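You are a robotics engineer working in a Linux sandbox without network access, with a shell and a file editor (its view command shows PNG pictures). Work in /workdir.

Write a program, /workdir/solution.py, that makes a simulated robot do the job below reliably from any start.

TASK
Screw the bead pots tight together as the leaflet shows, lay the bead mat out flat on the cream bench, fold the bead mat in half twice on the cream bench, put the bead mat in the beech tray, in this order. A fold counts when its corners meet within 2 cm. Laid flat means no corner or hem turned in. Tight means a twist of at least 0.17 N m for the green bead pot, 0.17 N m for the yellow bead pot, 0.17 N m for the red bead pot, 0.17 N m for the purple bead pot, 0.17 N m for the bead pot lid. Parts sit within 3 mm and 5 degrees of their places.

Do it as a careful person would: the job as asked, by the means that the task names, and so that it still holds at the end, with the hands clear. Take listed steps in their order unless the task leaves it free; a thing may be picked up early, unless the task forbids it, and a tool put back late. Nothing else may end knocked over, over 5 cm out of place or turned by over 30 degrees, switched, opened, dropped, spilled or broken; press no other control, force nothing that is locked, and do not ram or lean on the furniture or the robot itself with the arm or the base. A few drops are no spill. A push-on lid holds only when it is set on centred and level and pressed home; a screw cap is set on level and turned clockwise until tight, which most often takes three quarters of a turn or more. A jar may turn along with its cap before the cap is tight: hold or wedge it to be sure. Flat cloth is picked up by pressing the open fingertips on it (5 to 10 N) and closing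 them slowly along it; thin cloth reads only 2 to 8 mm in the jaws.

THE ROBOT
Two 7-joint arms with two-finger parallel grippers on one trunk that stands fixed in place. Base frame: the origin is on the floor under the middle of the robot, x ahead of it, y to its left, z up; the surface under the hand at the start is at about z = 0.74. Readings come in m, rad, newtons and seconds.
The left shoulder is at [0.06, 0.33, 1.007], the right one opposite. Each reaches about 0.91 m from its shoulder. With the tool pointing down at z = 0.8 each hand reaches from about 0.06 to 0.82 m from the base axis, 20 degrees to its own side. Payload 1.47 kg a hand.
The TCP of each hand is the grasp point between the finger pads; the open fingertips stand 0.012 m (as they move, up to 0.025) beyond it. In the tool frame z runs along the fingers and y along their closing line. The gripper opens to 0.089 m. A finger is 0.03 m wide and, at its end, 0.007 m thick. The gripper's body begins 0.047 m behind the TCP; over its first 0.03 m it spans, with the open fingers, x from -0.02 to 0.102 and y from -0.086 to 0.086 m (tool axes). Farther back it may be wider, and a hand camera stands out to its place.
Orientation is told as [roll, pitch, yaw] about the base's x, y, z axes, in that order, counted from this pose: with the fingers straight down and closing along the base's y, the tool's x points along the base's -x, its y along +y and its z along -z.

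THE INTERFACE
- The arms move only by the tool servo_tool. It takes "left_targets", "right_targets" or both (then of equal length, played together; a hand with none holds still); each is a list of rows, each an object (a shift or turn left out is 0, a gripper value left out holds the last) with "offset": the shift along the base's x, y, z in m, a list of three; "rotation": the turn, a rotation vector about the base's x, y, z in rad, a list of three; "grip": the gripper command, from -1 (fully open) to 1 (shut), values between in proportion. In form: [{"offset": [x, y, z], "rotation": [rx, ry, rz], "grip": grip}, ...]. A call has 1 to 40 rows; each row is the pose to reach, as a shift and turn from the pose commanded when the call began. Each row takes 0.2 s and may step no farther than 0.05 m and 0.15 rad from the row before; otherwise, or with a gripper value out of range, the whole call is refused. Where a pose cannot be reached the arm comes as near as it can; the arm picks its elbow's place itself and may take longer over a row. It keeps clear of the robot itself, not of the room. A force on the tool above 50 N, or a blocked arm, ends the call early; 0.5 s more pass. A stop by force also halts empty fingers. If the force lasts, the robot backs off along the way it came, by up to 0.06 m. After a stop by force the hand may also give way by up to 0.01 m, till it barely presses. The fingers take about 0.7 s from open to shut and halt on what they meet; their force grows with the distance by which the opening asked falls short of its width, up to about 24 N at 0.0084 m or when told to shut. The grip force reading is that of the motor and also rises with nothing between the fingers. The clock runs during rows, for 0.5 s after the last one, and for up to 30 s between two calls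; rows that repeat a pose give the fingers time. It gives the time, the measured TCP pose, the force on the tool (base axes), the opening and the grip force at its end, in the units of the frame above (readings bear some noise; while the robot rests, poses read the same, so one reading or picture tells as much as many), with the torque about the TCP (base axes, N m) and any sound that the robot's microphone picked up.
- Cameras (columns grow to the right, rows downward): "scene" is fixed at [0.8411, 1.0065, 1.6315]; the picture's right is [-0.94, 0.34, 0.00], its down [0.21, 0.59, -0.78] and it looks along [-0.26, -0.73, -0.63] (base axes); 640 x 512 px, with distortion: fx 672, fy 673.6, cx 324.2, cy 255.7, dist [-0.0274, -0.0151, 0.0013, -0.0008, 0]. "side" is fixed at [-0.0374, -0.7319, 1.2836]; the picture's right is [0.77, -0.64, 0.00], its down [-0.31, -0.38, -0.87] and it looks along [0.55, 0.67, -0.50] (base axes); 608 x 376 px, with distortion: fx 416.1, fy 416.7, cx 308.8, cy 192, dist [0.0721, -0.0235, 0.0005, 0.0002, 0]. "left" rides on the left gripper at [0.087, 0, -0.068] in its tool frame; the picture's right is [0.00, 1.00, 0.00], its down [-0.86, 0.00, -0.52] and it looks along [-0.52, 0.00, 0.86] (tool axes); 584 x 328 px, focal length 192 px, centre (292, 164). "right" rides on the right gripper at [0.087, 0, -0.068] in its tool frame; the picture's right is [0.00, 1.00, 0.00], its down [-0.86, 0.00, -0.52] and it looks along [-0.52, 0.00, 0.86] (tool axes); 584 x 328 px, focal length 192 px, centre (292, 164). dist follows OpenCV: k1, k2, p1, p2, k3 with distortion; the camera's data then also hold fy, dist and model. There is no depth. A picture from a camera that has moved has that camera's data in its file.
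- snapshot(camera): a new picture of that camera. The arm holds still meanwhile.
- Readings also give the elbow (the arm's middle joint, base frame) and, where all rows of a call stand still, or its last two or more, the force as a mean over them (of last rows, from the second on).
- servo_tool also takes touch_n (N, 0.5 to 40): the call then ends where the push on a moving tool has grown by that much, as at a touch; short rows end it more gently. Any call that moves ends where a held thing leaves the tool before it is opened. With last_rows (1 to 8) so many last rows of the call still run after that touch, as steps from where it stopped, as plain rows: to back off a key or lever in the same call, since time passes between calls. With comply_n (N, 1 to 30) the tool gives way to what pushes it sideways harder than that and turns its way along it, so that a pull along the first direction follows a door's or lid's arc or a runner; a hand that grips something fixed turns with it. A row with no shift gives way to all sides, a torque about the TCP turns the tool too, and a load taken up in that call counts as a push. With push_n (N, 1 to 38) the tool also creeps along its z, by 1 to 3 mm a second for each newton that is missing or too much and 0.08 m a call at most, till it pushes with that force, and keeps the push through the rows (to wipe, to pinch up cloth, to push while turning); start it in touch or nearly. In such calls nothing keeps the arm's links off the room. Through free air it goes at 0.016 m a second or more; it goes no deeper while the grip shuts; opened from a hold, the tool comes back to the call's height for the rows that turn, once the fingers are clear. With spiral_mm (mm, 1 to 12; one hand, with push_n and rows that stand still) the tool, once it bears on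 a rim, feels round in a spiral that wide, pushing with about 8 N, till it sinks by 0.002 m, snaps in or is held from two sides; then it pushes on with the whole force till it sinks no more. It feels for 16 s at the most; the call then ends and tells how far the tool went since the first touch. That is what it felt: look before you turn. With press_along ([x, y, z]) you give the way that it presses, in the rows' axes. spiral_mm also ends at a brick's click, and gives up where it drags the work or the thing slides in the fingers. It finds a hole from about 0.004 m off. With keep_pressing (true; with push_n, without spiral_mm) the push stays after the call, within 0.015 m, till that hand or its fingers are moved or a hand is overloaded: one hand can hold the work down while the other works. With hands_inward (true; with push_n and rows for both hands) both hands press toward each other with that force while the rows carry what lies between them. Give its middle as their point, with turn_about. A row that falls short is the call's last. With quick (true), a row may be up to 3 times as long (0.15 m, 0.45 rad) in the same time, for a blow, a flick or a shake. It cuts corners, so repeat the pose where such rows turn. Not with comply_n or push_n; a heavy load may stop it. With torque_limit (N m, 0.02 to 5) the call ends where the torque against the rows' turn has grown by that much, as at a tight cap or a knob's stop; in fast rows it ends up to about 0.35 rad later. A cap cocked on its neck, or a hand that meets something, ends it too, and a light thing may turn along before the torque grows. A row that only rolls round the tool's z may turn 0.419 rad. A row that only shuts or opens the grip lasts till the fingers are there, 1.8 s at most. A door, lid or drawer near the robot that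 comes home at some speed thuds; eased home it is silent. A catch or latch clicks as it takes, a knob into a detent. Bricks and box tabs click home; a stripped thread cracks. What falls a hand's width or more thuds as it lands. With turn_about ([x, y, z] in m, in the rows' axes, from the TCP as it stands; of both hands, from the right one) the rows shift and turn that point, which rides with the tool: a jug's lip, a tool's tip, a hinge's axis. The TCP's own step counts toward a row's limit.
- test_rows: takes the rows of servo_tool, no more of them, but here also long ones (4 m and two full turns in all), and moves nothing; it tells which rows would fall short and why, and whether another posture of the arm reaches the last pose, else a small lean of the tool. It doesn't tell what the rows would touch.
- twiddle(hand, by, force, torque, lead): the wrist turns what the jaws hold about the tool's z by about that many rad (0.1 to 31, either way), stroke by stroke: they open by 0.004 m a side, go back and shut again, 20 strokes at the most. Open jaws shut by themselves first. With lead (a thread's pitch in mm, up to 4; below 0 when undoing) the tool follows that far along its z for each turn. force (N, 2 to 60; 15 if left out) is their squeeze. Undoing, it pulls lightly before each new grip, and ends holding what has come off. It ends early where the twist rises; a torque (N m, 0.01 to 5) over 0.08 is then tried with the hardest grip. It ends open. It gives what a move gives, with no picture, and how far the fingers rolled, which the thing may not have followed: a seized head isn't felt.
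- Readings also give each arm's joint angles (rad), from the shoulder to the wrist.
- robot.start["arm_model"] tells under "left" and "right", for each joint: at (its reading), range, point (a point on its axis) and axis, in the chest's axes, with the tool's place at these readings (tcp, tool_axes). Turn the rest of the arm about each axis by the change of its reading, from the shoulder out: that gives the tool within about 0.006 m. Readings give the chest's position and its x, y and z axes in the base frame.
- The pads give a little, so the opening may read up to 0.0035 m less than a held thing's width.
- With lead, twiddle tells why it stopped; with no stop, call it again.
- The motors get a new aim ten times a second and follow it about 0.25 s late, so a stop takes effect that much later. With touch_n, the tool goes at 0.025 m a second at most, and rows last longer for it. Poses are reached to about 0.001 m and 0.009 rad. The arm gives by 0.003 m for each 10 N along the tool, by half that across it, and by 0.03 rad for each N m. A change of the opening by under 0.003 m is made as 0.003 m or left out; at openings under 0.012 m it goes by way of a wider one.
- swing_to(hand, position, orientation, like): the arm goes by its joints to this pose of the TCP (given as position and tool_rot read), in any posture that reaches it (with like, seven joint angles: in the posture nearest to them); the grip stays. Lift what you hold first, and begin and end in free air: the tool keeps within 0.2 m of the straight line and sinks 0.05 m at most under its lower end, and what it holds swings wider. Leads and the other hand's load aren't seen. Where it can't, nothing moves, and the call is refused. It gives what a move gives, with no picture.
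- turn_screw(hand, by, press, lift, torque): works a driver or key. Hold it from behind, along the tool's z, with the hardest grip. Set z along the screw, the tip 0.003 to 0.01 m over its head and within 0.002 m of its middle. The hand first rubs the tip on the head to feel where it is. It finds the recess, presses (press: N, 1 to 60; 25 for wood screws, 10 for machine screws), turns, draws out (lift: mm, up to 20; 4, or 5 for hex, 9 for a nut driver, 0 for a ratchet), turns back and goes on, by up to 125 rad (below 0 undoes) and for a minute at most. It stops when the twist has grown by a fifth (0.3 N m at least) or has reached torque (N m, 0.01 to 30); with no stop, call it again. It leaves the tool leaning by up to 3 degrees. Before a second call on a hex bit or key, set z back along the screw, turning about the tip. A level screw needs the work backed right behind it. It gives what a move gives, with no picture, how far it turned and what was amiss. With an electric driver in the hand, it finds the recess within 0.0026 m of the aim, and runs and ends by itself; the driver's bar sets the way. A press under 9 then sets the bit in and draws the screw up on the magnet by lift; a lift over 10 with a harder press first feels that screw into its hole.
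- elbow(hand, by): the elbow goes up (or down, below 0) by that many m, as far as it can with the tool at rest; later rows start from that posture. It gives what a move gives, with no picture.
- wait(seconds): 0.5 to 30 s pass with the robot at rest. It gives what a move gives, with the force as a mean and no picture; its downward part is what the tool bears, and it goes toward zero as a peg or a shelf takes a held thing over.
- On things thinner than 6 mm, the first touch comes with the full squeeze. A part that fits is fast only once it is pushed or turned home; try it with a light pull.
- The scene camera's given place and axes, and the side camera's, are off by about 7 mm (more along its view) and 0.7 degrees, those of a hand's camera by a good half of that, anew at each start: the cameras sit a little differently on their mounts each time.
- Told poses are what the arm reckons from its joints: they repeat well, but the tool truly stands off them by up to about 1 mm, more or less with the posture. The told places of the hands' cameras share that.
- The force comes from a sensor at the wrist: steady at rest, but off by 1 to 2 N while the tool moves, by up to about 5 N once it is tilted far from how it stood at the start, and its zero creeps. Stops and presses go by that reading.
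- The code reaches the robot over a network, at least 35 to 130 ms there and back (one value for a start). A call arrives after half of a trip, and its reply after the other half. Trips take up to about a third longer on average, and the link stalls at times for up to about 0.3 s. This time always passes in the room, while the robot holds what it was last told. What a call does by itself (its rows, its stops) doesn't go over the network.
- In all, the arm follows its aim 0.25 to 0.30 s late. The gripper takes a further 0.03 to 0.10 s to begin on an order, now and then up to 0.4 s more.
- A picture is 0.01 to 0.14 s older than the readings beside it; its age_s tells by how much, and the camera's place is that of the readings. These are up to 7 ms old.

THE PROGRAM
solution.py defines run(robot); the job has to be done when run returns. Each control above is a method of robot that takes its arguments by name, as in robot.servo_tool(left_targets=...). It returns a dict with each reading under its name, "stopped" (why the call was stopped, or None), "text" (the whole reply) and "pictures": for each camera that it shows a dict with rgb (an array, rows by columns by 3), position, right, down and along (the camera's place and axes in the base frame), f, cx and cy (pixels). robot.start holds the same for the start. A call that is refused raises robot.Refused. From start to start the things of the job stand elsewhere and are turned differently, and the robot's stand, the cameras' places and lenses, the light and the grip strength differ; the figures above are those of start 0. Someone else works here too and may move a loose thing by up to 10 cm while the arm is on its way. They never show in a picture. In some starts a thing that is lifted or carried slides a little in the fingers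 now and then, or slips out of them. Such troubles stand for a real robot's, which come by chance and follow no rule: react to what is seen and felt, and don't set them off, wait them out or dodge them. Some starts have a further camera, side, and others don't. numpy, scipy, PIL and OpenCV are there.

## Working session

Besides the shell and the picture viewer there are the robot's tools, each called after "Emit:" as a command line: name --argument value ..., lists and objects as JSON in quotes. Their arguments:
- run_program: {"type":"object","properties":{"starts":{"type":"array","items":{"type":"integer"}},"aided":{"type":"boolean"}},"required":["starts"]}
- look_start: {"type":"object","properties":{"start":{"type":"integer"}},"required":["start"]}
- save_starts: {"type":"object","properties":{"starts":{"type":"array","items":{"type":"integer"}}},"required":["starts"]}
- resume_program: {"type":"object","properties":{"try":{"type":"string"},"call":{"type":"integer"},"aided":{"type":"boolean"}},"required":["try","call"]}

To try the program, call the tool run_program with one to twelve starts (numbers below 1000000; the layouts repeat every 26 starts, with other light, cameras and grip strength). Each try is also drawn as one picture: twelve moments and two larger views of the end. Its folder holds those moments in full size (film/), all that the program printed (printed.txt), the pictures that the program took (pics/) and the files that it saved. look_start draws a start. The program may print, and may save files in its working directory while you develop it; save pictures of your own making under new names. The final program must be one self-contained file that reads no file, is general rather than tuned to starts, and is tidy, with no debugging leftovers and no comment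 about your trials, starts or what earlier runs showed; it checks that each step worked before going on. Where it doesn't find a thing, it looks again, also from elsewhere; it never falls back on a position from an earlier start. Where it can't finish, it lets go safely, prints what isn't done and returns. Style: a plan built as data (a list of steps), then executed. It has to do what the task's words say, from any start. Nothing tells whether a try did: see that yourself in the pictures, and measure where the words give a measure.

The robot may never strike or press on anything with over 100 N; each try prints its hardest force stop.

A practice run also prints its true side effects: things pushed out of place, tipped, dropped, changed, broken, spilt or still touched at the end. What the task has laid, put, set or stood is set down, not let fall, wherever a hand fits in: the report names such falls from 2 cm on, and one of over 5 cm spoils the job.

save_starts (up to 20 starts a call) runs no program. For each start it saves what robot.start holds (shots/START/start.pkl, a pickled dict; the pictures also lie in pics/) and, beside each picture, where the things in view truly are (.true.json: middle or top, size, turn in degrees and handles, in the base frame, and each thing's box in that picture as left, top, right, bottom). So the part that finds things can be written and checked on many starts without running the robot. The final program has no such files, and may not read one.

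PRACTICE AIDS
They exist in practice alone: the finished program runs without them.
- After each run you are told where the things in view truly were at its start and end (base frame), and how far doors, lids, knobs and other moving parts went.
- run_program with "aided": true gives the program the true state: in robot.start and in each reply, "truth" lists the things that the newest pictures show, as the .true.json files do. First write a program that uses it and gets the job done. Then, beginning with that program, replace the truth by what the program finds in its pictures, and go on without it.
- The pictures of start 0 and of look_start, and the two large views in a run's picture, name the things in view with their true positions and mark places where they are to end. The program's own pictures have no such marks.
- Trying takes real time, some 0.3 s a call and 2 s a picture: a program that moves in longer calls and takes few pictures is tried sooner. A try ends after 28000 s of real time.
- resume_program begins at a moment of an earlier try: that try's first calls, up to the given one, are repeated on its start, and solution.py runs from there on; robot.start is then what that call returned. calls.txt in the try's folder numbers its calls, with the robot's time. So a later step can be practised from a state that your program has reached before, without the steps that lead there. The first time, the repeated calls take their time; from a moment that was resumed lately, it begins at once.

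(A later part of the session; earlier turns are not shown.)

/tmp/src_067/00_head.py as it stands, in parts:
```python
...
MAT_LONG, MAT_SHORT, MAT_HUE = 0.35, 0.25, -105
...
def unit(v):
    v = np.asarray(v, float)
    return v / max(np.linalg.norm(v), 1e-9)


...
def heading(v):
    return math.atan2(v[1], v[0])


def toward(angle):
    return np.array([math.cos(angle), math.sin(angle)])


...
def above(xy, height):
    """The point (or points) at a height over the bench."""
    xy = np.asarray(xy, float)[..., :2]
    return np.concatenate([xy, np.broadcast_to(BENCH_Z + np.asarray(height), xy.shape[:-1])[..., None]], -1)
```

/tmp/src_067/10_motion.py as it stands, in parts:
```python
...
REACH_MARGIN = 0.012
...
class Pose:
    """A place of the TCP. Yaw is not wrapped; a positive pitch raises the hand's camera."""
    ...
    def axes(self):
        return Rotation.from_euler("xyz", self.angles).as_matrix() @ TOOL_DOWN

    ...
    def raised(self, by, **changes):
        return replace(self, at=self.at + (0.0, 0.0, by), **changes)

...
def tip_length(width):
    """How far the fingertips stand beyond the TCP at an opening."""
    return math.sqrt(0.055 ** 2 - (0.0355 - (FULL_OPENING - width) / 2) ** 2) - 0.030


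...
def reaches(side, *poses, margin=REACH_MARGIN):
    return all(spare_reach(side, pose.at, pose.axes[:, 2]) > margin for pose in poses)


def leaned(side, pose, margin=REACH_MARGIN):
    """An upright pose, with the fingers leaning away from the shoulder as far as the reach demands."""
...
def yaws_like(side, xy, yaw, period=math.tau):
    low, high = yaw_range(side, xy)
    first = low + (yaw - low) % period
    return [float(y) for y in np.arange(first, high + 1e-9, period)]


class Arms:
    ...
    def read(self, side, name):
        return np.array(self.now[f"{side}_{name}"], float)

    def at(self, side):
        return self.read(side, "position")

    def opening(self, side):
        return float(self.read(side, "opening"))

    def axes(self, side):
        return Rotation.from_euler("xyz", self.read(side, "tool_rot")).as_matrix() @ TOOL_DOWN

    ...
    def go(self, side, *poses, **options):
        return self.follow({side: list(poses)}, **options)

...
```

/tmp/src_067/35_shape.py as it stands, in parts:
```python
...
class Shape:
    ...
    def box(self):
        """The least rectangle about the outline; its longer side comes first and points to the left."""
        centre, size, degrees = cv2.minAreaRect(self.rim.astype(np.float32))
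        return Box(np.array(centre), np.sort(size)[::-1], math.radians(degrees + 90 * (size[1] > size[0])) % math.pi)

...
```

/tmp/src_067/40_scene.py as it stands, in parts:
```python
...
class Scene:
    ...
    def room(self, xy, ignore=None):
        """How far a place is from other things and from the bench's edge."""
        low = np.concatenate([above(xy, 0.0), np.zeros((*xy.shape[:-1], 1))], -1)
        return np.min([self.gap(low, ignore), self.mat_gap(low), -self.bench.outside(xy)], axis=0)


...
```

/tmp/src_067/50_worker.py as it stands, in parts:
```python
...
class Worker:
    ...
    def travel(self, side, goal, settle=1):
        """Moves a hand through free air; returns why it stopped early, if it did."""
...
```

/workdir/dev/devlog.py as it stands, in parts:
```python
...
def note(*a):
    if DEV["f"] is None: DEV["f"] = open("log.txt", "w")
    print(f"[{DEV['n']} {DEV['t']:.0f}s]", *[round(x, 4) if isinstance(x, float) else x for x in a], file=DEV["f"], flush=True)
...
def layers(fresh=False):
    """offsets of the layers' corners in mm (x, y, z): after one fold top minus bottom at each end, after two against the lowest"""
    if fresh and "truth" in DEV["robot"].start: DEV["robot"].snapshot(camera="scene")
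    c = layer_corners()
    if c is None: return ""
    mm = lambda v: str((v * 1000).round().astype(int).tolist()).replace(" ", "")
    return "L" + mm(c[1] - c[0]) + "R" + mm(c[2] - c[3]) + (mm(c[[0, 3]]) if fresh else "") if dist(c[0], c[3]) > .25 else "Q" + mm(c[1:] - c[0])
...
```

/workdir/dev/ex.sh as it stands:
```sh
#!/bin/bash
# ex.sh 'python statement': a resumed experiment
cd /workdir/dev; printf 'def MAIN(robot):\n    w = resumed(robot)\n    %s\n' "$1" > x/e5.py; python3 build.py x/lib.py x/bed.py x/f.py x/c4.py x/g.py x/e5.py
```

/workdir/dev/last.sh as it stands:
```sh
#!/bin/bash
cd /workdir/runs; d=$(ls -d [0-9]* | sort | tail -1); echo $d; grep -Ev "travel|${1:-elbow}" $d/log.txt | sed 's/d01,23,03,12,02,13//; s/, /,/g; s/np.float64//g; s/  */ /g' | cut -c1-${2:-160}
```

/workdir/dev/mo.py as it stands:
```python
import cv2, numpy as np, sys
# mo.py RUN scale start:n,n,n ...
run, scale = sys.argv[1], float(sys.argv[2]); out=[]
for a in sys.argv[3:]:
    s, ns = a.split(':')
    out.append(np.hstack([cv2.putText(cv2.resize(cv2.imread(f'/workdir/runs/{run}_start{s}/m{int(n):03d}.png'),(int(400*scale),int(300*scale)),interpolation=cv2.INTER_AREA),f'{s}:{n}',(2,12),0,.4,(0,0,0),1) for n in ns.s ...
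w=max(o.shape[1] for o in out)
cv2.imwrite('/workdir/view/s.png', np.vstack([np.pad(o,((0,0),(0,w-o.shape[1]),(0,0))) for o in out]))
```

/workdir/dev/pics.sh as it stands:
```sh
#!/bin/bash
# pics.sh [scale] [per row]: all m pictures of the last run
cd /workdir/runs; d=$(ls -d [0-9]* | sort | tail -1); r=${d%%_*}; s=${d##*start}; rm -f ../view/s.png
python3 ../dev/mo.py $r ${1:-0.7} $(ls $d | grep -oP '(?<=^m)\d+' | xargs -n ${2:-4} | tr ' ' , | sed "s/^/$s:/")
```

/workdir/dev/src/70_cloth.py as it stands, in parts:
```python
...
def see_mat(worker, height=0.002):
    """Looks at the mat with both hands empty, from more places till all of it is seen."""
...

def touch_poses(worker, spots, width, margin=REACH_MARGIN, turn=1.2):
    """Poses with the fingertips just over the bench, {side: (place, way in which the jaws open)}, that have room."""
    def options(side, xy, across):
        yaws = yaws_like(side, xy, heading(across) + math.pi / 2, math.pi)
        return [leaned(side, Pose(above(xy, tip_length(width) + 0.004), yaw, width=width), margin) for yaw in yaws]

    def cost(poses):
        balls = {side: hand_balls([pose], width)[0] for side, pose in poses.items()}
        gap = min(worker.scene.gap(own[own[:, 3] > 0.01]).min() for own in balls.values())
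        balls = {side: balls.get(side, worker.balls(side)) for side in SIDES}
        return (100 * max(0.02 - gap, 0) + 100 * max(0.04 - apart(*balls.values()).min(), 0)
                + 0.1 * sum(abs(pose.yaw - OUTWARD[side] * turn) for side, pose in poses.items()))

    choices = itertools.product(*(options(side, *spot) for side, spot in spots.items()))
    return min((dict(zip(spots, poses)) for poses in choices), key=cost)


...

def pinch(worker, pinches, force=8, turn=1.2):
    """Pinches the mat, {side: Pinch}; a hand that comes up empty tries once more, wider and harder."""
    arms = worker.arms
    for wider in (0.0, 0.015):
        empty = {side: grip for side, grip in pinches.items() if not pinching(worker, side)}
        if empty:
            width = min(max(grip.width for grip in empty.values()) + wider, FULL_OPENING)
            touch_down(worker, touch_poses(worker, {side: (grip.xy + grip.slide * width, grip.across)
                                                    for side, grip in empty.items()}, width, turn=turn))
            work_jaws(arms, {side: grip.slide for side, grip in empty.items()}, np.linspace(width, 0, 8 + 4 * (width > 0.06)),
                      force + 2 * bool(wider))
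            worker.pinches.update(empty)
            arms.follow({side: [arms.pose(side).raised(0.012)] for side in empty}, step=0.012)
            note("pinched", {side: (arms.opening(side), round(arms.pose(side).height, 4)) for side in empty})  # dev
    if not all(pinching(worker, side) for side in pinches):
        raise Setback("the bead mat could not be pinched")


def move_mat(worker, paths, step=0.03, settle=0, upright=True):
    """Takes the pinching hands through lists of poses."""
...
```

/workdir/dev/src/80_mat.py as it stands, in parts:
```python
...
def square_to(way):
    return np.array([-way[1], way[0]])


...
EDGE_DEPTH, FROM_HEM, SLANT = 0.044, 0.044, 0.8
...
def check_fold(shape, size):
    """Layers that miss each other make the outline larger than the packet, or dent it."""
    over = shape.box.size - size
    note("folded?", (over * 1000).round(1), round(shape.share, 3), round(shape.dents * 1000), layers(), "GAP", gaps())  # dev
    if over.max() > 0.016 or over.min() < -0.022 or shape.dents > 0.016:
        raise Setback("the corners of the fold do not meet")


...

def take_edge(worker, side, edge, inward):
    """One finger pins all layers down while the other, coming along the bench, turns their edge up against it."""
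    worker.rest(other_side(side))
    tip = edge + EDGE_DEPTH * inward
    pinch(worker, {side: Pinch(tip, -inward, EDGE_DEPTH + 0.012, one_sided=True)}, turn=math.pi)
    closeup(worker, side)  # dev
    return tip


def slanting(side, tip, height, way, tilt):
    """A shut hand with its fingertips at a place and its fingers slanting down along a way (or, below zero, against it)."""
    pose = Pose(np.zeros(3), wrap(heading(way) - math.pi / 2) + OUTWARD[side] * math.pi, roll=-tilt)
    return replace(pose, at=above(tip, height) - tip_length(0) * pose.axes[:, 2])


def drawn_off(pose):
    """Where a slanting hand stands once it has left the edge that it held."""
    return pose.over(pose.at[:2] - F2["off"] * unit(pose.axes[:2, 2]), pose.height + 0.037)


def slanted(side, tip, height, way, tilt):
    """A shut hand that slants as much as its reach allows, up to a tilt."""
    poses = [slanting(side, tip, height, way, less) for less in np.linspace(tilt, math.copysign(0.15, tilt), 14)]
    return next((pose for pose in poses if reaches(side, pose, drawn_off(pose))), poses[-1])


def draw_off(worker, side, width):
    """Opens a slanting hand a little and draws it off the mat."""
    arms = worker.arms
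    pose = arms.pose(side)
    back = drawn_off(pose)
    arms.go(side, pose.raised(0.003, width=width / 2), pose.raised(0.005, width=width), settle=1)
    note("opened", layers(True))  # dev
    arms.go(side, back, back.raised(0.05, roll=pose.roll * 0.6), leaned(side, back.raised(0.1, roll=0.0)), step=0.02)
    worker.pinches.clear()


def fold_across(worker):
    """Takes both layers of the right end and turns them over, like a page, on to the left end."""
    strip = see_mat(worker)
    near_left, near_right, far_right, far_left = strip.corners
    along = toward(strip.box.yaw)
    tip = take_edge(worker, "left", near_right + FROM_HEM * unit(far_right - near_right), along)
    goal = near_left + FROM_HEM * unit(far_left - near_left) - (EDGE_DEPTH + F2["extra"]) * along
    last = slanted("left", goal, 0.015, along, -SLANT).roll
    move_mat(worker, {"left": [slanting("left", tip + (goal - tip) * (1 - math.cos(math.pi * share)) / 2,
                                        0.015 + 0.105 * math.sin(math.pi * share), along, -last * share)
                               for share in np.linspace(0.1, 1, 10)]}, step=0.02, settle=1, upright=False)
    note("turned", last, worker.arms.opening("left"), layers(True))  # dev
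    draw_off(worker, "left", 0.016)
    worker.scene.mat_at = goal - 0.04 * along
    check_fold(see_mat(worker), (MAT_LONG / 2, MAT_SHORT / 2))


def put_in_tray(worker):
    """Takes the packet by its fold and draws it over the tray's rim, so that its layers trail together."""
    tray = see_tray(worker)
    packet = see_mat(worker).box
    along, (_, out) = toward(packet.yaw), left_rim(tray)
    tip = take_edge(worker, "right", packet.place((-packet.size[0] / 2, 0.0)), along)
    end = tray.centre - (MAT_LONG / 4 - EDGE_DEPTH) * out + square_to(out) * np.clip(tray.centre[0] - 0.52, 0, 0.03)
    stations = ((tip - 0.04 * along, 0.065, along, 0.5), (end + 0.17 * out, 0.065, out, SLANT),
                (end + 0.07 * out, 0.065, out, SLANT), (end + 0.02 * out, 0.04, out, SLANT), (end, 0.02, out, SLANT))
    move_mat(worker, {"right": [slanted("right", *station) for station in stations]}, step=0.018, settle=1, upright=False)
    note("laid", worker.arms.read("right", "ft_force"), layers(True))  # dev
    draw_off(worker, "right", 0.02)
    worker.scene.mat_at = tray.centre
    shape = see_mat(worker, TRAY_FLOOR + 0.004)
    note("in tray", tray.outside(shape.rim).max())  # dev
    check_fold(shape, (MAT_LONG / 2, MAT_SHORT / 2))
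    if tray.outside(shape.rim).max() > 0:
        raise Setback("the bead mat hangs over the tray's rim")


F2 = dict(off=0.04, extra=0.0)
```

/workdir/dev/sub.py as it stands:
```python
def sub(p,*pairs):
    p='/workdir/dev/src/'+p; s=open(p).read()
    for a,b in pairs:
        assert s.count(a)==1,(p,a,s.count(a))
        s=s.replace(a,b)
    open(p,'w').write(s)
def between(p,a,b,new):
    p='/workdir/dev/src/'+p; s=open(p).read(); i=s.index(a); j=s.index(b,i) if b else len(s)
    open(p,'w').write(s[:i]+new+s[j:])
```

Emit:
resume_program --try "063_start4" --call 226 --aided true

```text
start 4: the program ran to its end; ended at 594 s after 81 calls; force stops 0; side effects: none; picture: runs/070_start4/film.png
truly, at the start (base frame, m): blue bead pot middle [0.572, 0.007, 0.756], turned 175.0 degrees; green bead pot middle [0.719, -0.16, 0.756], turned -52.0 degrees; yellow bead pot middle [0.727, -0.063, 0.756], turned -70.0 degrees; red bead pot middle [0.604, 0.11, 0.756], turned 15.0 degrees; purple bead pot middle [0.552, -0.066, 0.756], turned 10.0 degrees; bead pot lid middle [0.767, 0.317, 0.747], turned 141.0 degrees; bead mat middle [0.5, 0.252, 0.756], its own corners [[0.497, 0.38, 0.765], [0.536, 0.26, 0.755], [0.409, 0.133, 0.781], [0.587, 0.322, 0.741]], 34% lying open; cream bench top [0.687, -0.04, 0.74], turned -90.0 degrees; beech tray top [0.586, -0.394, 0.745], turned -72.0 degrees; beech tray middle [0.586, -0.394, 0.752], turned -72.0 degrees
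truly, at the end (base frame, m): blue bead pot middle [0.662, -0.624, 0.756], turned 135.0 degrees; green bead pot middle [0.602, -0.624, 0.756], turned -81.0 degrees; yellow bead pot middle [0.535, -0.623, 0.756], turned -124.0 degrees; red bead pot middle [0.633, 0.53, 0.756], turned -2.0 degrees; purple bead pot middle [0.695, 0.531, 0.756], turned -6.0 degrees; bead mat middle [0.578, -0.017, 0.744], its own corners [[0.605, 0.19, 0.743], [0.555, -0.137, 0.742], [0.544, -0.186, 0.75], [0.428, 0.099, 0.749]], 64% lying open; cream bench top [0.687, -0.04, 0.74], turned -90.0 degrees; beech tray top [0.586, -0.394, 0.745], turned -72.0 degrees; beech tray middle [0.586, -0.394, 0.752], turned -72.0 degrees; bead pot leaflet middle [0.881, -0.04, 0.873], turned -90.0 degrees
```

```bash
cd /workdir/dev; ./last.sh 'elbow|closeup' 170; ./pics.sh 0.7 4
```

```text
070_start4
[6 451s] strip L[30,11,0]R[-2,11,13][[497,168,6],[516,-183,3]]
[16 467s] TRIAL left ('end',0.044,0.012,1,0.08) 0.056 8 open 2.4 z bottom/top [120.0,101.0] apart 27
[17 467s] TRIAL right ('end',0.044,0.012,1,0.08) 0.056 8 open 3.2 z bottom/top [110.0,125.0] apart 16
[22 473s] after L[39,6,-9]R[6,-9,26][[496,122,11],[509,-199,1]]
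[29 494s] pinched {'left': (0.0,0.0337),'right': (0.002,0.0348)}
[34 510s] pinched {'left': (0.0028,0.0338)}
[37 520s] strip L[102,25,-7]R[-2,32,6][[490,154,8],[514,-195,3]]
[46 535s] ! servo_tool stopped in row 4 (right hand): the held thing left the tool; the commanded pose is now the measured one []
[47 535s] TRIAL left ('end',0.044,0.012,1,0.1) 0.04 8 open 0.0 z bottom/top [7.0,1.0] apart 104
[48 535s] TRIAL right ('end',0.044,0.012,1,0.1) 0.04 8 open 0.0 z bottom/top [5.0,11.0] apart 28
[53 541s] after L[90,14,-6]R[-2,25,9][[494,135,7],[512,-219,3]]
[60 561s] pinched {'left': (0.0024,0.0332),'right': (0.004,0.0333)}
[63 572s] strip L[188,76,-4]R[-15,63,8][[429,117,11],[546,-213,1]]
[73 587s] TRIAL left ('end',0.044,0.012,1,0.07) 0.068 8 open 0.0 z bottom/top [9.0,2.0] apart 199
[74 587s] TRIAL right ('end',0.044,0.012,1,0.07) 0.068 8 open 3.2 z bottom/top [95.0,68.0] apart 37
[79 594s] after L[177,91,-6]R[11,49,-8][[428,99,9],[544,-186,10]]
[81 594s] END B[662,-624,16]/0 top[0,0]/0 open 0.64 top 25 [331,308,199,51,381,268] [[605,190,3],[555,-137,2],[544,-186,10],[428,99,9]] GAP 199 cpu 1.7434
```

View /workdir/view/s.png

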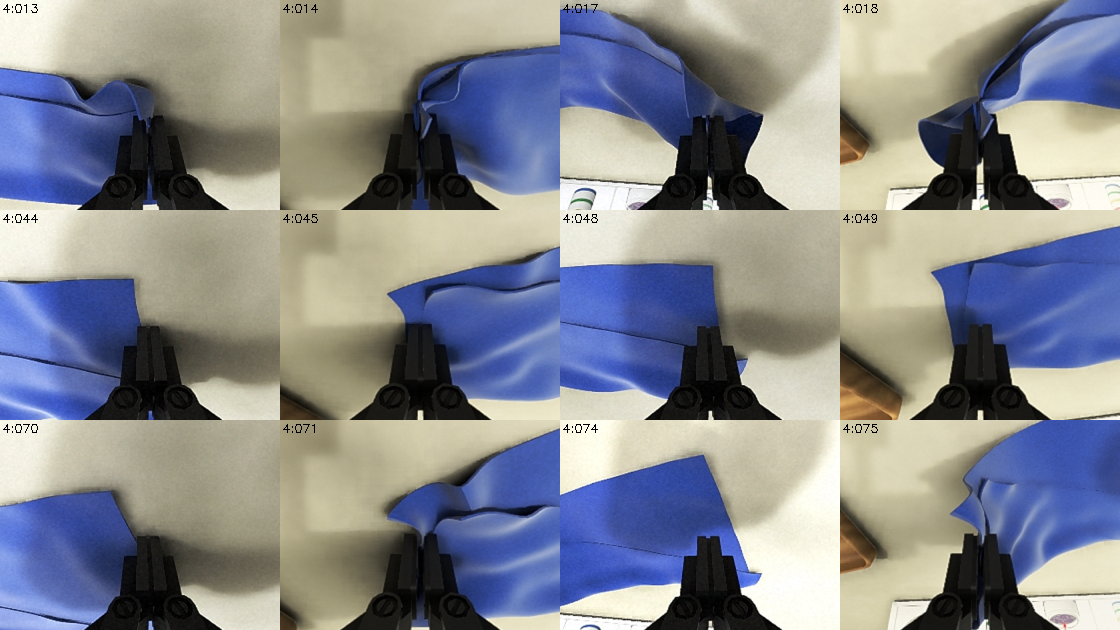

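```bash
cd /workdir/dev; cat > /tmp/e.py <<'E'
from sub import *
sub('70_cloth.py',
 ('''margin=REACH_MARGIN, turn=1.2):
    """Poses with the fingertips just over the bench, {side: (place, way in which the jaws open)}, that have room."""
    def options(side, xy, across):
        yaws = yaws_like(side, xy, heading(across) + math.pi / 2, math.pi)
        return [leaned(side, Pose(above(xy, tip_length(width) + 0.004), yaw, width=width), margin) for yaw in yaws]
''', '''margin=REACH_MARGIN, dip=0.0):
    """Poses with the fingertips just over the bench, {side: (place, way in which the jaws open)}, that have room.

    With a dip, the hand is rolled by that angle, so that the finger ahead is the lower one.
    """
    def options(side, xy, across):
        for yaw in yaws_like(side, xy, heading(across) + math.pi / 2, math.pi):
            pose = leaned(side, Pose(above(xy, tip_length(width) + 0.004), yaw, width=width), margin)
            yield replace(pose, roll=dip * (square_to(across) @ toward(yaw))) if dip else pose
'''),
 ('''OUTWARD[side] * turn)''', '''OUTWARD[side] * (math.pi if dip else 1.2))'''),
 ('''def pinch(worker, pinches, force=8, turn=1.2):''', '''def pinch(worker, pinches, dip=0.0):'''),
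 ('''force + 2 * bool(wider))''', '''10 if wider else 8)'''),
 ('''width, turn=turn))''', '''width, dip=dip))'''))
sub('80_mat.py',
 ('''def take_edge(worker, side, edge, inward):''', '''def take_edge(worker, side, edge, inward, dip):'''),
 ('''turn=math.pi)''', '''dip)'''),
 ('''unit(far_right - near_right), along)''', '''unit(far_right - near_right), along, F2["dip"])'''),
 ('''0.0)), along)''', '''0.0)), along, 0.12)'''),
 ('''F2 = dict(''', '''F2 = dict(dip=0.085, '''))
E
PYTHONPATH=. python3 /tmp/e.py; ./ex.sh 'calibrated(w,"063_start4"); pinched(w); lay_strip(w); fold_across(w); put_in_tray(w)'; python3 ck.py; python3 - <<'E'
import numpy as np, math
sq=lambda w: np.array([-w[1],w[0]]); tw=lambda a: np.array([math.cos(a),math.sin(a)])
ac=np.array([0,-1.])
for yaw in (0,math.pi): print(-np.sign(tw(yaw+math.pi/2)@ac), sq(ac)@tw(yaw))
E
```

```text
undefined set()
1.0 1.0
-1.0 -1.0
```

Emit:
resume_program --try "063_start4" --call 226 --aided true

```text
start 4: the program ran to its end; ended at 550 s after 58 calls; force stops 0; side effects: none; picture: runs/071_start4/film.png
truly, at the start (base frame, m): blue bead pot middle [0.572, 0.007, 0.756], turned 175.0 degrees; green bead pot middle [0.719, -0.16, 0.756], turned -52.0 degrees; yellow bead pot middle [0.727, -0.063, 0.756], turned -70.0 degrees; red bead pot middle [0.604, 0.11, 0.756], turned 15.0 degrees; purple bead pot middle [0.552, -0.066, 0.756], turned 10.0 degrees; bead pot lid middle [0.767, 0.317, 0.747], turned 141.0 degrees; bead mat middle [0.5, 0.252, 0.756], its own corners [[0.497, 0.38, 0.765], [0.536, 0.26, 0.755], [0.409, 0.133, 0.781], [0.587, 0.322, 0.741]], 34% lying open; cream bench top [0.687, -0.04, 0.74], turned -90.0 degrees; beech tray top [0.586, -0.394,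 0.745], turned -72.0 degrees; beech tray middle [0.586, -0.394, 0.752], turned -72.0 degrees
truly, at the end (base frame, m): blue bead pot middle [0.662, -0.624, 0.756], turned 135.0 degrees; green bead pot middle [0.602, -0.624, 0.756], turned -81.0 degrees; yellow bead pot middle [0.535, -0.623, 0.756], turned -124.0 degrees; red bead pot middle [0.633, 0.53, 0.756], turned -2.0 degrees; purple bead pot middle [0.695, 0.531, 0.756], turned -6.0 degrees; bead pot lid middle [0.569, 0.515, 0.747], turned 146.0 degrees; bead mat middle [0.552, -0.39, 0.75], its own corners [[0.5, -0.32, 0.746], [0.467, -0.319, 0.763], [0.466, -0.323, 0.76], [0.471, -0.347, 0.746]], 29% lying open; cream bench top [0.687, -0.04, 0.74], turned -90.0 degrees; beech tray top [0.586, -0.394, 0.745], turned -72.0 degrees; beech tray middle [0.586, -0.394, 0.752], turned -72.0 degrees
```

```bash
cd /workdir/dev; ./last.sh 'elbow' 170; ./pics.sh 0.7 4
```

```text
071_start4
[6 453s] laid open 0.51 top 20 [353,354,32,17,364,343] [[503,180,6],[490,-173,16],[493,-184,3],[473,169,6]]
[7 453s] drawn L[30,11,0]R[-3,11,13][[473,169,6],[493,-184,3]]
[13 463s] mat area 0.529 True open 0.53 top 16 [352,353,32,17,363,342] [[503,180,6],[490,-172,16],[492,-183,3],[473,169,6]]
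[20 481s] pinched {'left': (0.0036,0.0308)}
[21 481s] closeup open 0.49 top 42 [326,329,32,36,338,316] [[503,180,6],[498,-144,42],[506,-158,10],[473,169,5]]
[23 487s] turned 0.8 0.0036 Q[[30,11,0],[4,-13,14],[8,-56,30]]
[25 488s] opened Q[[30,11,0],[3,-11,8],[1,-45,35]]
[32 503s] mat area 0.292 True open 0.3 top 21 [42,37,35,5,39,37] [[503,184,2],[468,208,1],[472,208,4],[471,171,1]]
[32 503s] folded? [17. 17.] 0.292 18 Q[[32,13,1],[-3,37,0],[1,37,3]] GAP 42
[35 507s] tray [ 0.586 -0.394] 0.314 [0.586,-0.394,0.752] -72.0
[40 512s] mat area 0.292 True open 0.3 top 21 [42,37,35,5,39,37] [[503,184,2],[468,208,1],[472,208,4],[471,171,1]]
[47 531s] pinched {'right': (0.0144,0.0345)}
[48 531s] closeup open 0.27 top 38 [41,35,35,5,38,37] [[512,209,2],[480,235,1],[483,233,4],[479,198,1]]
[50 539s] laid [ 0.3 -0.6 2.4] Q[[29,28,0],[-4,29,17],[-5,24,15]]
[52 541s] opened Q[[29,27,0],[-4,28,17],[-5,24,15]]
[56 550s] mat area 0.283 True open 0.29 top 28 [37,28,40,5,37,33] [[500,-320,6],[467,-319,23],[466,-323,20],[471,-347,6]]
[56 550s] in tray -0.0034
[56 550s] folded? [13.6 18.6] 0.283 16 Q[[29,27,0],[-4,28,17],[-5,24,14]] GAP 40
[58 550s] END B[662,-624,16]/0 top[0,0]/0 open 0.29 top 28 [37,28,40,5,37,33] [[500,-320,6],[467,-319,23],[466,-323,20],[471,-347,6]] GAP 40 cpu 5.8702
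```

View /workdir/view/s.png

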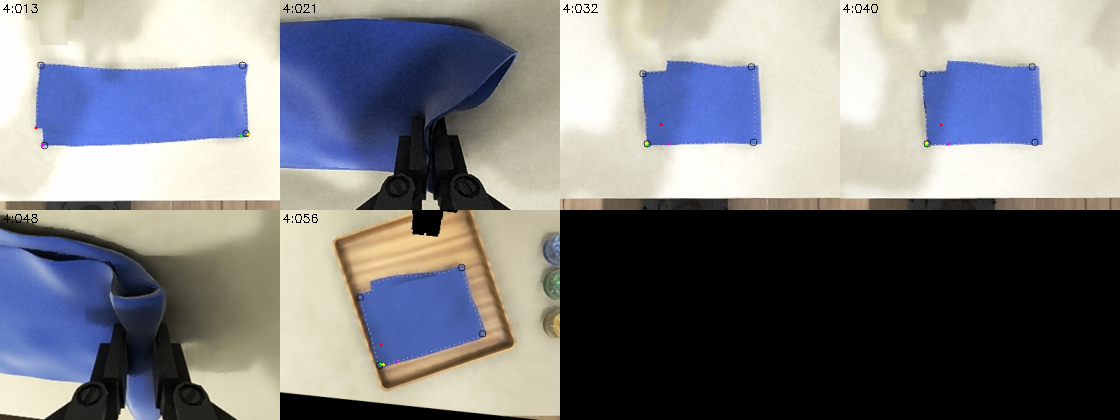

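```bash
cd /workdir/dev; cat > /tmp/e.py <<'E'
from sub import *
between('80_mat.py', 'def draw_off', 'def put_in_tray', '''def draw_off(worker, side, width):
    """Opens a slanting hand a little and draws it off the mat."""
    arms = worker.arms
    pose = arms.pose(side)
    back = drawn_off(pose)
    arms.go(side, pose.raised(0.002, width=width / 2), pose.raised(0.003, width=width), settle=1)
    note("opened", layers(True))  # dev
    arms.go(side, back, back.raised(0.05, roll=pose.roll * 0.6), leaned(side, back.raised(0.1, roll=0.0)), step=0.02)
    worker.pinches.clear()


@contextlib.contextmanager
def pinned(worker, xy, way):
    """Meanwhile the right hand's fingertips, slanting along a way, hold the mat down, if they get there."""
    arms = worker.arms
    poses = [slanting("right", xy, 0.003, way, tilt) for tilt in np.arange(0.45, 1.05, 0.05)]
    pose = next((replace(pose, width=0.0) for pose in poses if reaches("right", pose, pose.raised(0.06))), None)
    if pose and not worker.travel("right", pose.raised(0.06), settle=0):
        arms.go("right", pose.raised(0.016), step=0.015)
        arms.go("right", pose, step=0.005, settle=1, touch_n=4)
    note("pin", pose and pose.roll, arms.read("right", "ft_force"), arms.pose("right").height, layers(True))  # dev
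    yield
    if pose:
        arms.go("right", arms.pose("right").raised(0.06), step=0.02)


def fold_across(worker):
    """Takes both layers of the right end and turns them over, like a page, on to the left end."""
    strip = see_mat(worker)
    near_left, near_right, far_right, far_left = strip.corners
    along = toward(strip.box.yaw)
    tip = take_edge(worker, "left", near_right + FROM_HEM * unit(far_right - near_right), along, F2["dip"])
    goal = near_left + FROM_HEM * unit(far_left - near_left) - (EDGE_DEPTH + F2["extra"]) * along
    last = slanted("left", goal, 0.015, along, -SLANT).roll
    move_mat(worker, {"left": [slanting("left", tip + (goal - tip) * (1 - math.cos(math.pi * share)) / 2,
                                        0.015 + 0.105 * math.sin(math.pi * share), along, -last * share)
                               for share in np.linspace(0.1, 1, 10)]}, step=0.02, settle=1, upright=False)
    note("turned", last, worker.arms.opening("left"), layers(True))  # dev
    with pinned(worker, goal - 0.05 * along, along):
        draw_off(worker, "left", 0.016)
    worker.scene.mat_at = goal - 0.04 * along
    check_fold(see_mat(worker), (MAT_LONG / 2, MAT_SHORT / 2))


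''')
sub('80_mat.py', ('along, 0.12)', 'along, 0.06)'),
 ('''pose.at[:2] - F2["off"] * unit(pose.axes[:2, 2]), pose.height + 0.037)''', '''pose.at[:2] - 0.052 * unit(pose.axes[:2, 2]), pose.height + 0.02)'''),
 ('off=0.04, ', ''))
E
PYTHONPATH=. python3 /tmp/e.py; ./ex.sh 'calibrated(w,"063_start4"); pinched(w); lay_strip(w); fold_across(w); put_in_tray(w)'; python3 ck.py
```

```text
undefined set()
```

Emit:
resume_program --try "063_start4" --call 226 --aided true

```text
start 4: the program ran to its end; ended at 567 s after 64 calls; force stops 0; side effects: none; picture: runs/072_start4/film.png
truly, at the start (base frame, m): blue bead pot middle [0.572, 0.007, 0.756], turned 175.0 degrees; green bead pot middle [0.719, -0.16, 0.756], turned -52.0 degrees; yellow bead pot middle [0.727, -0.063, 0.756], turned -70.0 degrees; red bead pot middle [0.604, 0.11, 0.756], turned 15.0 degrees; purple bead pot middle [0.552, -0.066, 0.756], turned 10.0 degrees; bead pot lid middle [0.767, 0.317, 0.747], turned 141.0 degrees; bead mat middle [0.5, 0.252, 0.756], its own corners [[0.497, 0.38, 0.765], [0.536, 0.26, 0.755], [0.409, 0.133, 0.781], [0.587, 0.322, 0.741]], 34% lying open; cream bench top [0.687, -0.04, 0.74], turned -90.0 degrees; beech tray top [0.586, -0.394, 0.745], turned -72.0 degrees; beech tray middle [0.586, -0.394, 0.752], turned -72.0 degrees
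truly, at the end (base frame, m): blue bead pot middle [0.662, -0.624, 0.756], turned 135.0 degrees; green bead pot middle [0.602, -0.624, 0.756], turned -81.0 degrees; yellow bead pot middle [0.535, -0.623, 0.756], turned -124.0 degrees; red bead pot middle [0.633, 0.53, 0.756], turned -2.0 degrees; purple bead pot middle [0.695, 0.531, 0.756], turned -6.0 degrees; bead pot lid middle [0.569, 0.515, 0.747], turned 146.0 degrees; bead mat middle [0.557, -0.384, 0.75], its own corners [[0.511, -0.304, 0.769], [0.469, -0.334, 0.746], [0.472, -0.337, 0.753], [0.481, -0.317, 0.765]], 29% lying open; cream bench top [0.687, -0.04, 0.74], turned -90.0 degrees; beech tray top [0.587, -0.397, 0.745], turned -71.0 degrees; beech tray middle [0.587, -0.397, 0.752], turned -71.0 degrees
<run_path>.Setback: gross
```

```bash
cd /workdir/dev; ./last.sh 'elbow|mat area' 170; ./pics.sh 0.7 4
```

```text
072_start4
[6 454s] laid open 0.51 top 20 [353,353,33,17,364,342] [[503,180,6],[490,-173,16],[493,-184,3],[472,168,6]]
[7 454s] drawn L[31,12,0]R[-3,11,13][[472,168,6],[493,-184,3]]
[20 482s] pinched {'left': (0.0032,0.0313)}
[21 482s] closeup open 0.49 top 42 [325,328,33,37,337,315] [[503,180,6],[494,-143,42],[504,-157,9],[472,169,5]]
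[23 488s] turned 0.8 0.0032 Q[[30,11,0],[8,-13,8],[5,-55,26]]
[27 497s] pin -0.45 [-0.6 -0.5 1.9] 0.0277 Q[[30,11,0],[8,-13,9],[4,-55,26]]
[29 498s] opened Q[[30,11,0],[2,-11,9],[0,-44,32]]
[38 518s] folded? [ 5. 27.] 0.283 15 Q[[31,11,2],[-11,-9,-2],[-7,-11,12]] GAP 47
[41 523s] tray [ 0.586 -0.394] 0.314 [0.586,-0.394,0.752] -72.0
[53 548s] pinched {'right': (0.0132,0.0342)}
[54 548s] closeup open 0.26 top 36 [48,16,33,11,44,15] [[517,195,4],[472,179,1],[477,178,11],[485,187,1]]
[56 556s] laid [-0.4 -0.2 0.6] Q[[30,12,3],[-12,-17,-20],[-10,-20,-13]]
[58 557s] opened Q[[30,12,4],[-12,-17,-19],[-10,-20,-12]]
[62 566s] in tray -0.003
[62 566s] folded? [ 7.2 30.5] 0.286 13 Q[[30,13,4],[-12,-17,-19],[-9,-20,-12]] GAP 57
[62 566s] ~~~~~~~~~~~^^^
 File "solution.py",line 2141,in put_in_tray
 check_fold(shape,(MAT_LONG / 2,MAT_SHORT / 2))
 ~~~~~~~~~~^^^^^^^^^^^^^^^^^^^^^^^^^^^^^^^^^^^^^^
 File "solution.py",line 2396,in check_fold
 if gaps() > 55: raise Setback("gross")
 ^^^^^^^^^^^^^^^^^^^^^^
<run_path>.Setback: gross

[64 566s] END B[662,-624,16]/0 top[0,0]/0 open 0.29 top 29 [57,25,33,8,54,28] [[511,-304,29],[469,-334,6],[472,-337,13],[481,-317,25]] GAP 57 cpu 7.2164
```

View /workdir/view/s.png

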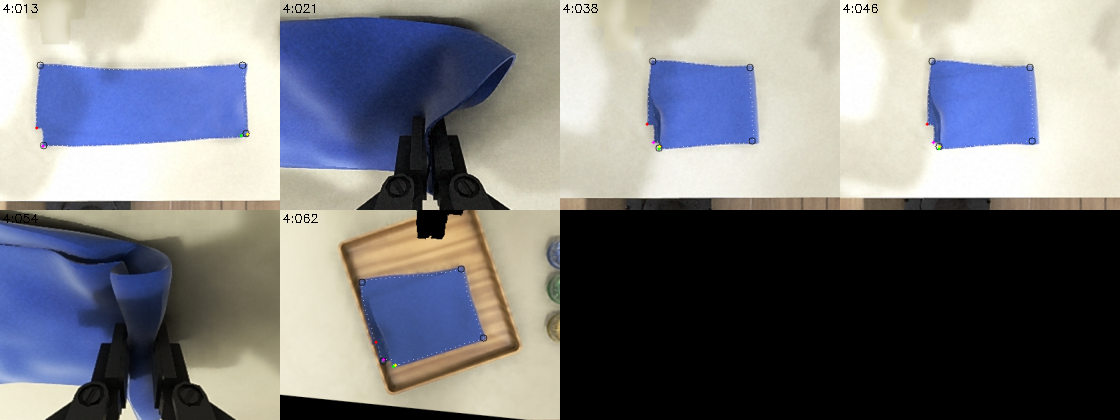

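```bash
cd /workdir/runs; F='travel|elbow|   fit'; grep -Ev "$F" 067_start21/log.txt | sed -n '1,22p' | cut -c1-150; echo; grep -Ev "$F" 067_start10/log.txt | sed -n '/screw on the purple/,/POTS/p' | cut -c1-190; echo; grep -Ev "$F" 067_start2/log.txt | sed -n '/screw on the bead pot lid/,/POTS/p' | cut -c1-190 | head -50
```

```text
[0 0s] STEP find the things on the bench
[11 10s] survey blue bead pot [0.649 0.095] 0.3968 ('err', [-14.0, 23.0])
[11 10s] survey green bead pot [ 0.472 -0.166] 0.7995 ('err', [-1.0, 11.0])
[11 10s] survey yellow bead pot [ 0.538 -0.013] 0.8313 ('err', [0.0, 3.0])
[11 10s] survey red bead pot [ 0.535 -0.088] 0.8825 ('err', [0.0, 7.0])
[11 10s] survey purple bead pot [ 0.445 -0.262] 0.8393 ('err', [0.0, 6.0])
[11 10s] survey bead pot lid [0.568 0.188] 0.9982 ('err', [-4.0, 3.0])
[17 24s] search blue bead pot [0.34  0.188] 0.3523
[20 30s] search blue bead pot [0.34  0.188] 0.312
[22 32s] search blue bead pot [0.34  0.188] 0.312
[25 37s] search blue bead pot [0.34  0.188] 0.312
[28 43s] search blue bead pot [0.34  0.188] 0.312
[30 47s] search blue bead pot [0.34  0.188] 0.312
[30 47s] POTS FAILED the blue bead pot is nowhere to be seen
[30 47s] STEP lay the bead mat out flat
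[35 52s] mat area 0.243 True open 0.26 top 57 d01,23,03,12,02,13 [115, 121, 84, 94, 185, 33] [[339,246,21],[391,145,1],[361,63,35],[383,177,1]]
[35 52s] flat? 0.243 [145. 136. 158. 182.] 30 [1 1 1 0]
[35 52s] ACT diagonal
[42 70s] pinched {'left': (0.0029, 0.0354)}
[44 77s] hung open 0.13 top 456 d01,23,03,12,02,13 [248, 181, 94, 153, 271, 164] [[371,-142,435],[406,-130,190],[378,-280,202],[369,-169,345]]
[46 84s] laid open 0.34 top 48 d01,23,03,12,02,13 [251, 161, 142, 67, 295, 133] [[371,378,36],[418,134,1],[372,85,2],[342,243,1]]
[49 89s] mat area 0.371 True open 0.34 top 48 d01,23,03,12,02,13 [251, 161, 142, 67, 295, 133] [[371,378,36],[418,134,1],[372,85,2],[342,243,1]]

[135 174s] STEP screw on the purple bead pot
[138 182s] hover purple bead pot right 0.31 0.0 0.074 [ 0.515  -0.1866] ('err', [-1.0, -0.6])
[141 185s] down [ 0.5149 -0.1869] ('err', [-1.1, -0.9]) None
[147 192s] line up [ 0.5258 -0.0495] ('err', [-0.2, -0.5]) held [-0.8125 -0.3125] ('err', [-1.3, -1.0]) 0.3931
[154 199s] set on 0.0299 [-2.8 -2.3 11. ] B[527,-49,16]/0 26:187 26:285 26:104 29:318 top[0, 1]/0
[157 203s] turned 0.0023 [-0.2 -0.8  8.1] [-0.14  0.    0.02] B[529,-48,15]/0 27:187 26:285 26:104 27:208 top[0, -1]/0
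[166 214s] turned 0.002 [-0.6 -0.6  0.7] [-0.04  0.03 -0.03] -3.21 stopped in row 6 (right hand): the torque grew by the amount asked; the commanded pose is now the measured one B[528,-49,16
[168 217s] weigh -3.3 -0.825
[170 221s]   ! servo_tool stopped in row 10 (right hand): the force on the tool passed its limit at 50 N (the readings are from after the stop); the commanded pose is now the measured one []
[177 231s] search blue bead pot [0.567 0.062] 0.2538
[180 239s] search blue bead pot [ 0.612 -0.334] 0.2614
[182 242s] search blue bead pot [ 0.495 -0.169] 0.3478
[185 248s] search blue bead pot [ 0.495 -0.169] 0.3478
[188 256s] search blue bead pot [ 0.495 -0.169] 0.3478
[191 263s] search blue bead pot [ 0.495 -0.169] 0.3478
[191 263s] POTS FAILED the blue bead pot is nowhere to be seen

[198 271s] STEP screw on the bead pot lid
[202 283s] hover bead pot lid left 2.57 1.0 0.062 [0.8885 0.1816] ('err', [-0.5, 0.6])
[205 286s] down [0.8891 0.1815] ('err', [0.1, 0.5]) None
[213 301s] hover bead pot lid left 4.81 0.0 0.074 [0.7105 0.2053] ('err', [-0.5, 1.3])
[216 304s] down [0.7104 0.2052] ('err', [-0.6, 1.2]) None
[222 312s] line up [ 0.5193 -0.0263] ('err', [-0.7, -0.3]) held [-1.3125 -0.3125] ('err', [-1.4, 1.8]) 0.4877
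[228 318s] set on 0.0294 [-2.6  0.6  9.3] B[519,-28,16]/0 26:12 26:75 26:104 27:215 20:47 top[0, 0]/0
[231 321s] turned 0.0023 [-1.6  1.7  9.1] [0.   0.03 0.03] B[521,-25,16]/0 26:12 26:75 26:104 27:215 18:295 top[1, -1]/0
[241 334s] turned 0.002 [-1.   0.3  0.6] [ 0.    0.07 -0.02] -3.61 stopped in row 8 (left hand): the torque grew by the amount asked; the commanded pose is now the measured one B[519,-30,16]
[243 336s] weigh -2.5 -0.5
[245 340s]   ! servo_tool stopped in row 7 (left hand): the held thing left the tool; the commanded pose is now the measured one []
[245 340s] lost bead pot lid [ 0.4804 -0.1514  0.8935] stopped in row 7 (left hand): the held thing left the tool; the commanded pose is now the measured one
[248 344s] search bead pot lid [0.476 0.485] 0.291
[252 352s] search bead pot lid [ 0.494 -0.127] 0.5153
[254 355s] search bead pot lid [ 0.446 -0.283] 0.811
[257 362s] search blue bead pot [0.689 0.2  ] 0.208
[261 370s] search blue bead pot [ 0.614 -0.232] 0.2981
[263 372s] search blue bead pot [ 0.509 -0.457] 0.3519
[265 380s]   ! servo_tool None ['left hand out of reach, approached as far as the arm can: row 12 (row 12: joint 1, 7 at its end (1 is at the shoulder); short by 0.024 m and 0.052 rad)']
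[268 386s] search blue bead pot [ 0.509 -0.457] 0.3519
[269 390s]   ! servo_tool None ['right hand out of reach, approached as far as the arm can: row 11 (row 11: joint 7 at its end (1 is at the shoulder); short by 0.011 m and 0.017 rad)']
[270 390s] search blue bead pot [ 0.509 -0.457] 0.3519
[273 398s] search blue bead pot [ 0.509 -0.457] 0.3519
[273 398s] POTS FAILED no hand can get at the bead pot lid
```

```bash
cd /workdir/runs; for s in 3 12 15 18 10 13 0 2 7 9 19; do echo "$s: $(grep -E '\] weigh' 067_start$s/log.txt | awk '{printf "%s ", $4}')  | $(grep -B1 -E '\] weigh' 067_start$s/log.txt | grep turned | sed -E 's/.*turned ([0-9.]+) \[([^]]*)\].*/\1[\2]/' | tr -s ' ' | tr '\n' ' ')"; done; sed -n '155,171p' 067_start10/calls.txt | cut -c1-200; grep -E "^\[16[0-9] " 067_start10/log.txt | cut -c1-330
```

```text
3: 0.7 0.8 2.1 2.4 3.3   | 0.0018[-0.4 0.2 0.8] 0.0012[-0.5 -0.7 1.2] 0.0012[-0.6 0.7 1. ] 0.0019[-1.1 0.2 1.3] 0.0012[-0.6 0.2 1.5] 
12: 0.5 1.4 1.6 2.4 2.8   | 0.001[-0.4 -0.6 1.3] 0.0013[0.3 0.1 0. ] 0.0022[0.1 0.2 0.3] 0.0014[-0.2 1.1 1.1] 0.0029[-0.5 0.7 1.5] 
15: 0.8 1.0 1.8 2.6 2.8   | 0.0019[ 0.1 -0.4 1.1] 0.0014[-0.2 0.2 0.5] 0.0016[ 0.4 -0.2 0.7] 0.0021[0.1 0.4 1.2] 0.0011[-0.2 0.4 1.3] 
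18: 0.8 1.2 2.0 2.5 2.8   | 0.0018[-0.1 0.3 0.2] 0.0017[ 0.1 -0.2 0.4] 0.0016[ 0. -0.3 1.1] 0.0007[-0.2 0.6 0.6] 0.002[ 0.4 -0.9 1.9] 
10: 0.8 1.0 1.8 -3.3   | 0.0021[-0.8 -0.1 1. ] 0.0016[ 0.7 0.1 -0.2] 0.0016[0. 0.7 0.4] 0.002[-0.6 -0.6 0.7] 
13: 0.7 1.3 1.8 2.4 3.2   | 0.0014[ 0. -0.7 0.9] 0.0014[-0.2 -0.5 0.7] 0.001[ 0. -0.9 1.4] 0.0019[-0.5 -0.6 0.2] 0.0017[0.2 0.5 0.7] 
0: 0.6 0.9 1.7 2.3 2.9   | 0.0001[-0.1 -0.3 0.4] 0.0018[0.4 0.4 0.6] 0.0016[0.4 0. 0.6] 0.0022[-0.4 0.9 0.8] 0.0017[ 0.1 -0.2 -0.1] 
2: 1.0 1.3 1.9 3.0 -2.5   | 0.0029[-0.2 0.2 -0.1] 0.0026[0.3 1. 0.6] 0.0013[0.4 0. 0.2] 0.0012[ 0. -0.3 1.3] 0.002[-1. 0.3 0.6] 
7: 0.7 1.5 1.9 2.2 2.8   | 0.002[-0.3 -0.2 0.3] 0.0017[-0.2 0.3 0.1] 0.0014[0. 0.6 0.7] 0.0017[-0.2 -1.1 1.6] 0.0014[-0.8 0.1 0.5] 
9: 0.4 1.3 1.7 2.5 2.9   | 0.0015[-0.6 -0.3 1.5] 0.0012[-0.8 -1. 2.2] 0.0017[0.3 0.3 0.5] 0.0018[-0.9 -0.4 1.1] 0.0016[-0.2 0.1 1.4] 
19: 0.7 1.0 1.8 2.8 3.1   | 0.0019[-0.6 0.2 0.7] 0.0011[0.2 0. 0.5] 0.0009[0. 0.8 0.3] 0.0011[-0.2 -0.1 0.7] 0.0018[-0.1 -0.1 0.7] 
155 202.7 s servo_tool
156 202.8 s snapshot
157 202.9 s snapshot
158 204.2 s servo_tool
159 205.2 s servo_tool
160 207.2 s servo_tool
161 208.2 s servo_tool
162 210.0 s servo_tool
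163 211.2 s servo_tool
164 213.8 s servo_tool
165 213.8 s snapshot
166 213.9 s snapshot
167 215.8 s servo_tool
168 217.2 s servo_tool
169 218.8 s servo_tool
170 221.3 s servo_tool
171 222.4 s servo_tool
[166 214s] turned 0.002 [-0.6 -0.6  0.7] [-0.04  0.03 -0.03] -3.21 stopped in row 6 (right hand): the torque grew by the amount asked; the commanded pose is now the measured one B[528,-49,16]/0 26:188 26:284 26:105 27:295 top[0, 0]/0
[168 217s] weigh -3.3 -0.825
[169 219s] travel right [([0.528, -0.049, 0.894], np.float64(-2.8)), ([0.488, -0.172, 0.894], np.float64(-2.8)), ([0.488, -0.172, 0.782], np.float64(-2.8)), ([0.475, -0.18, 0.782], np.float64(-2.7)), ([0.475, -0.18, 0.782], np.float64(-2.7))]
```

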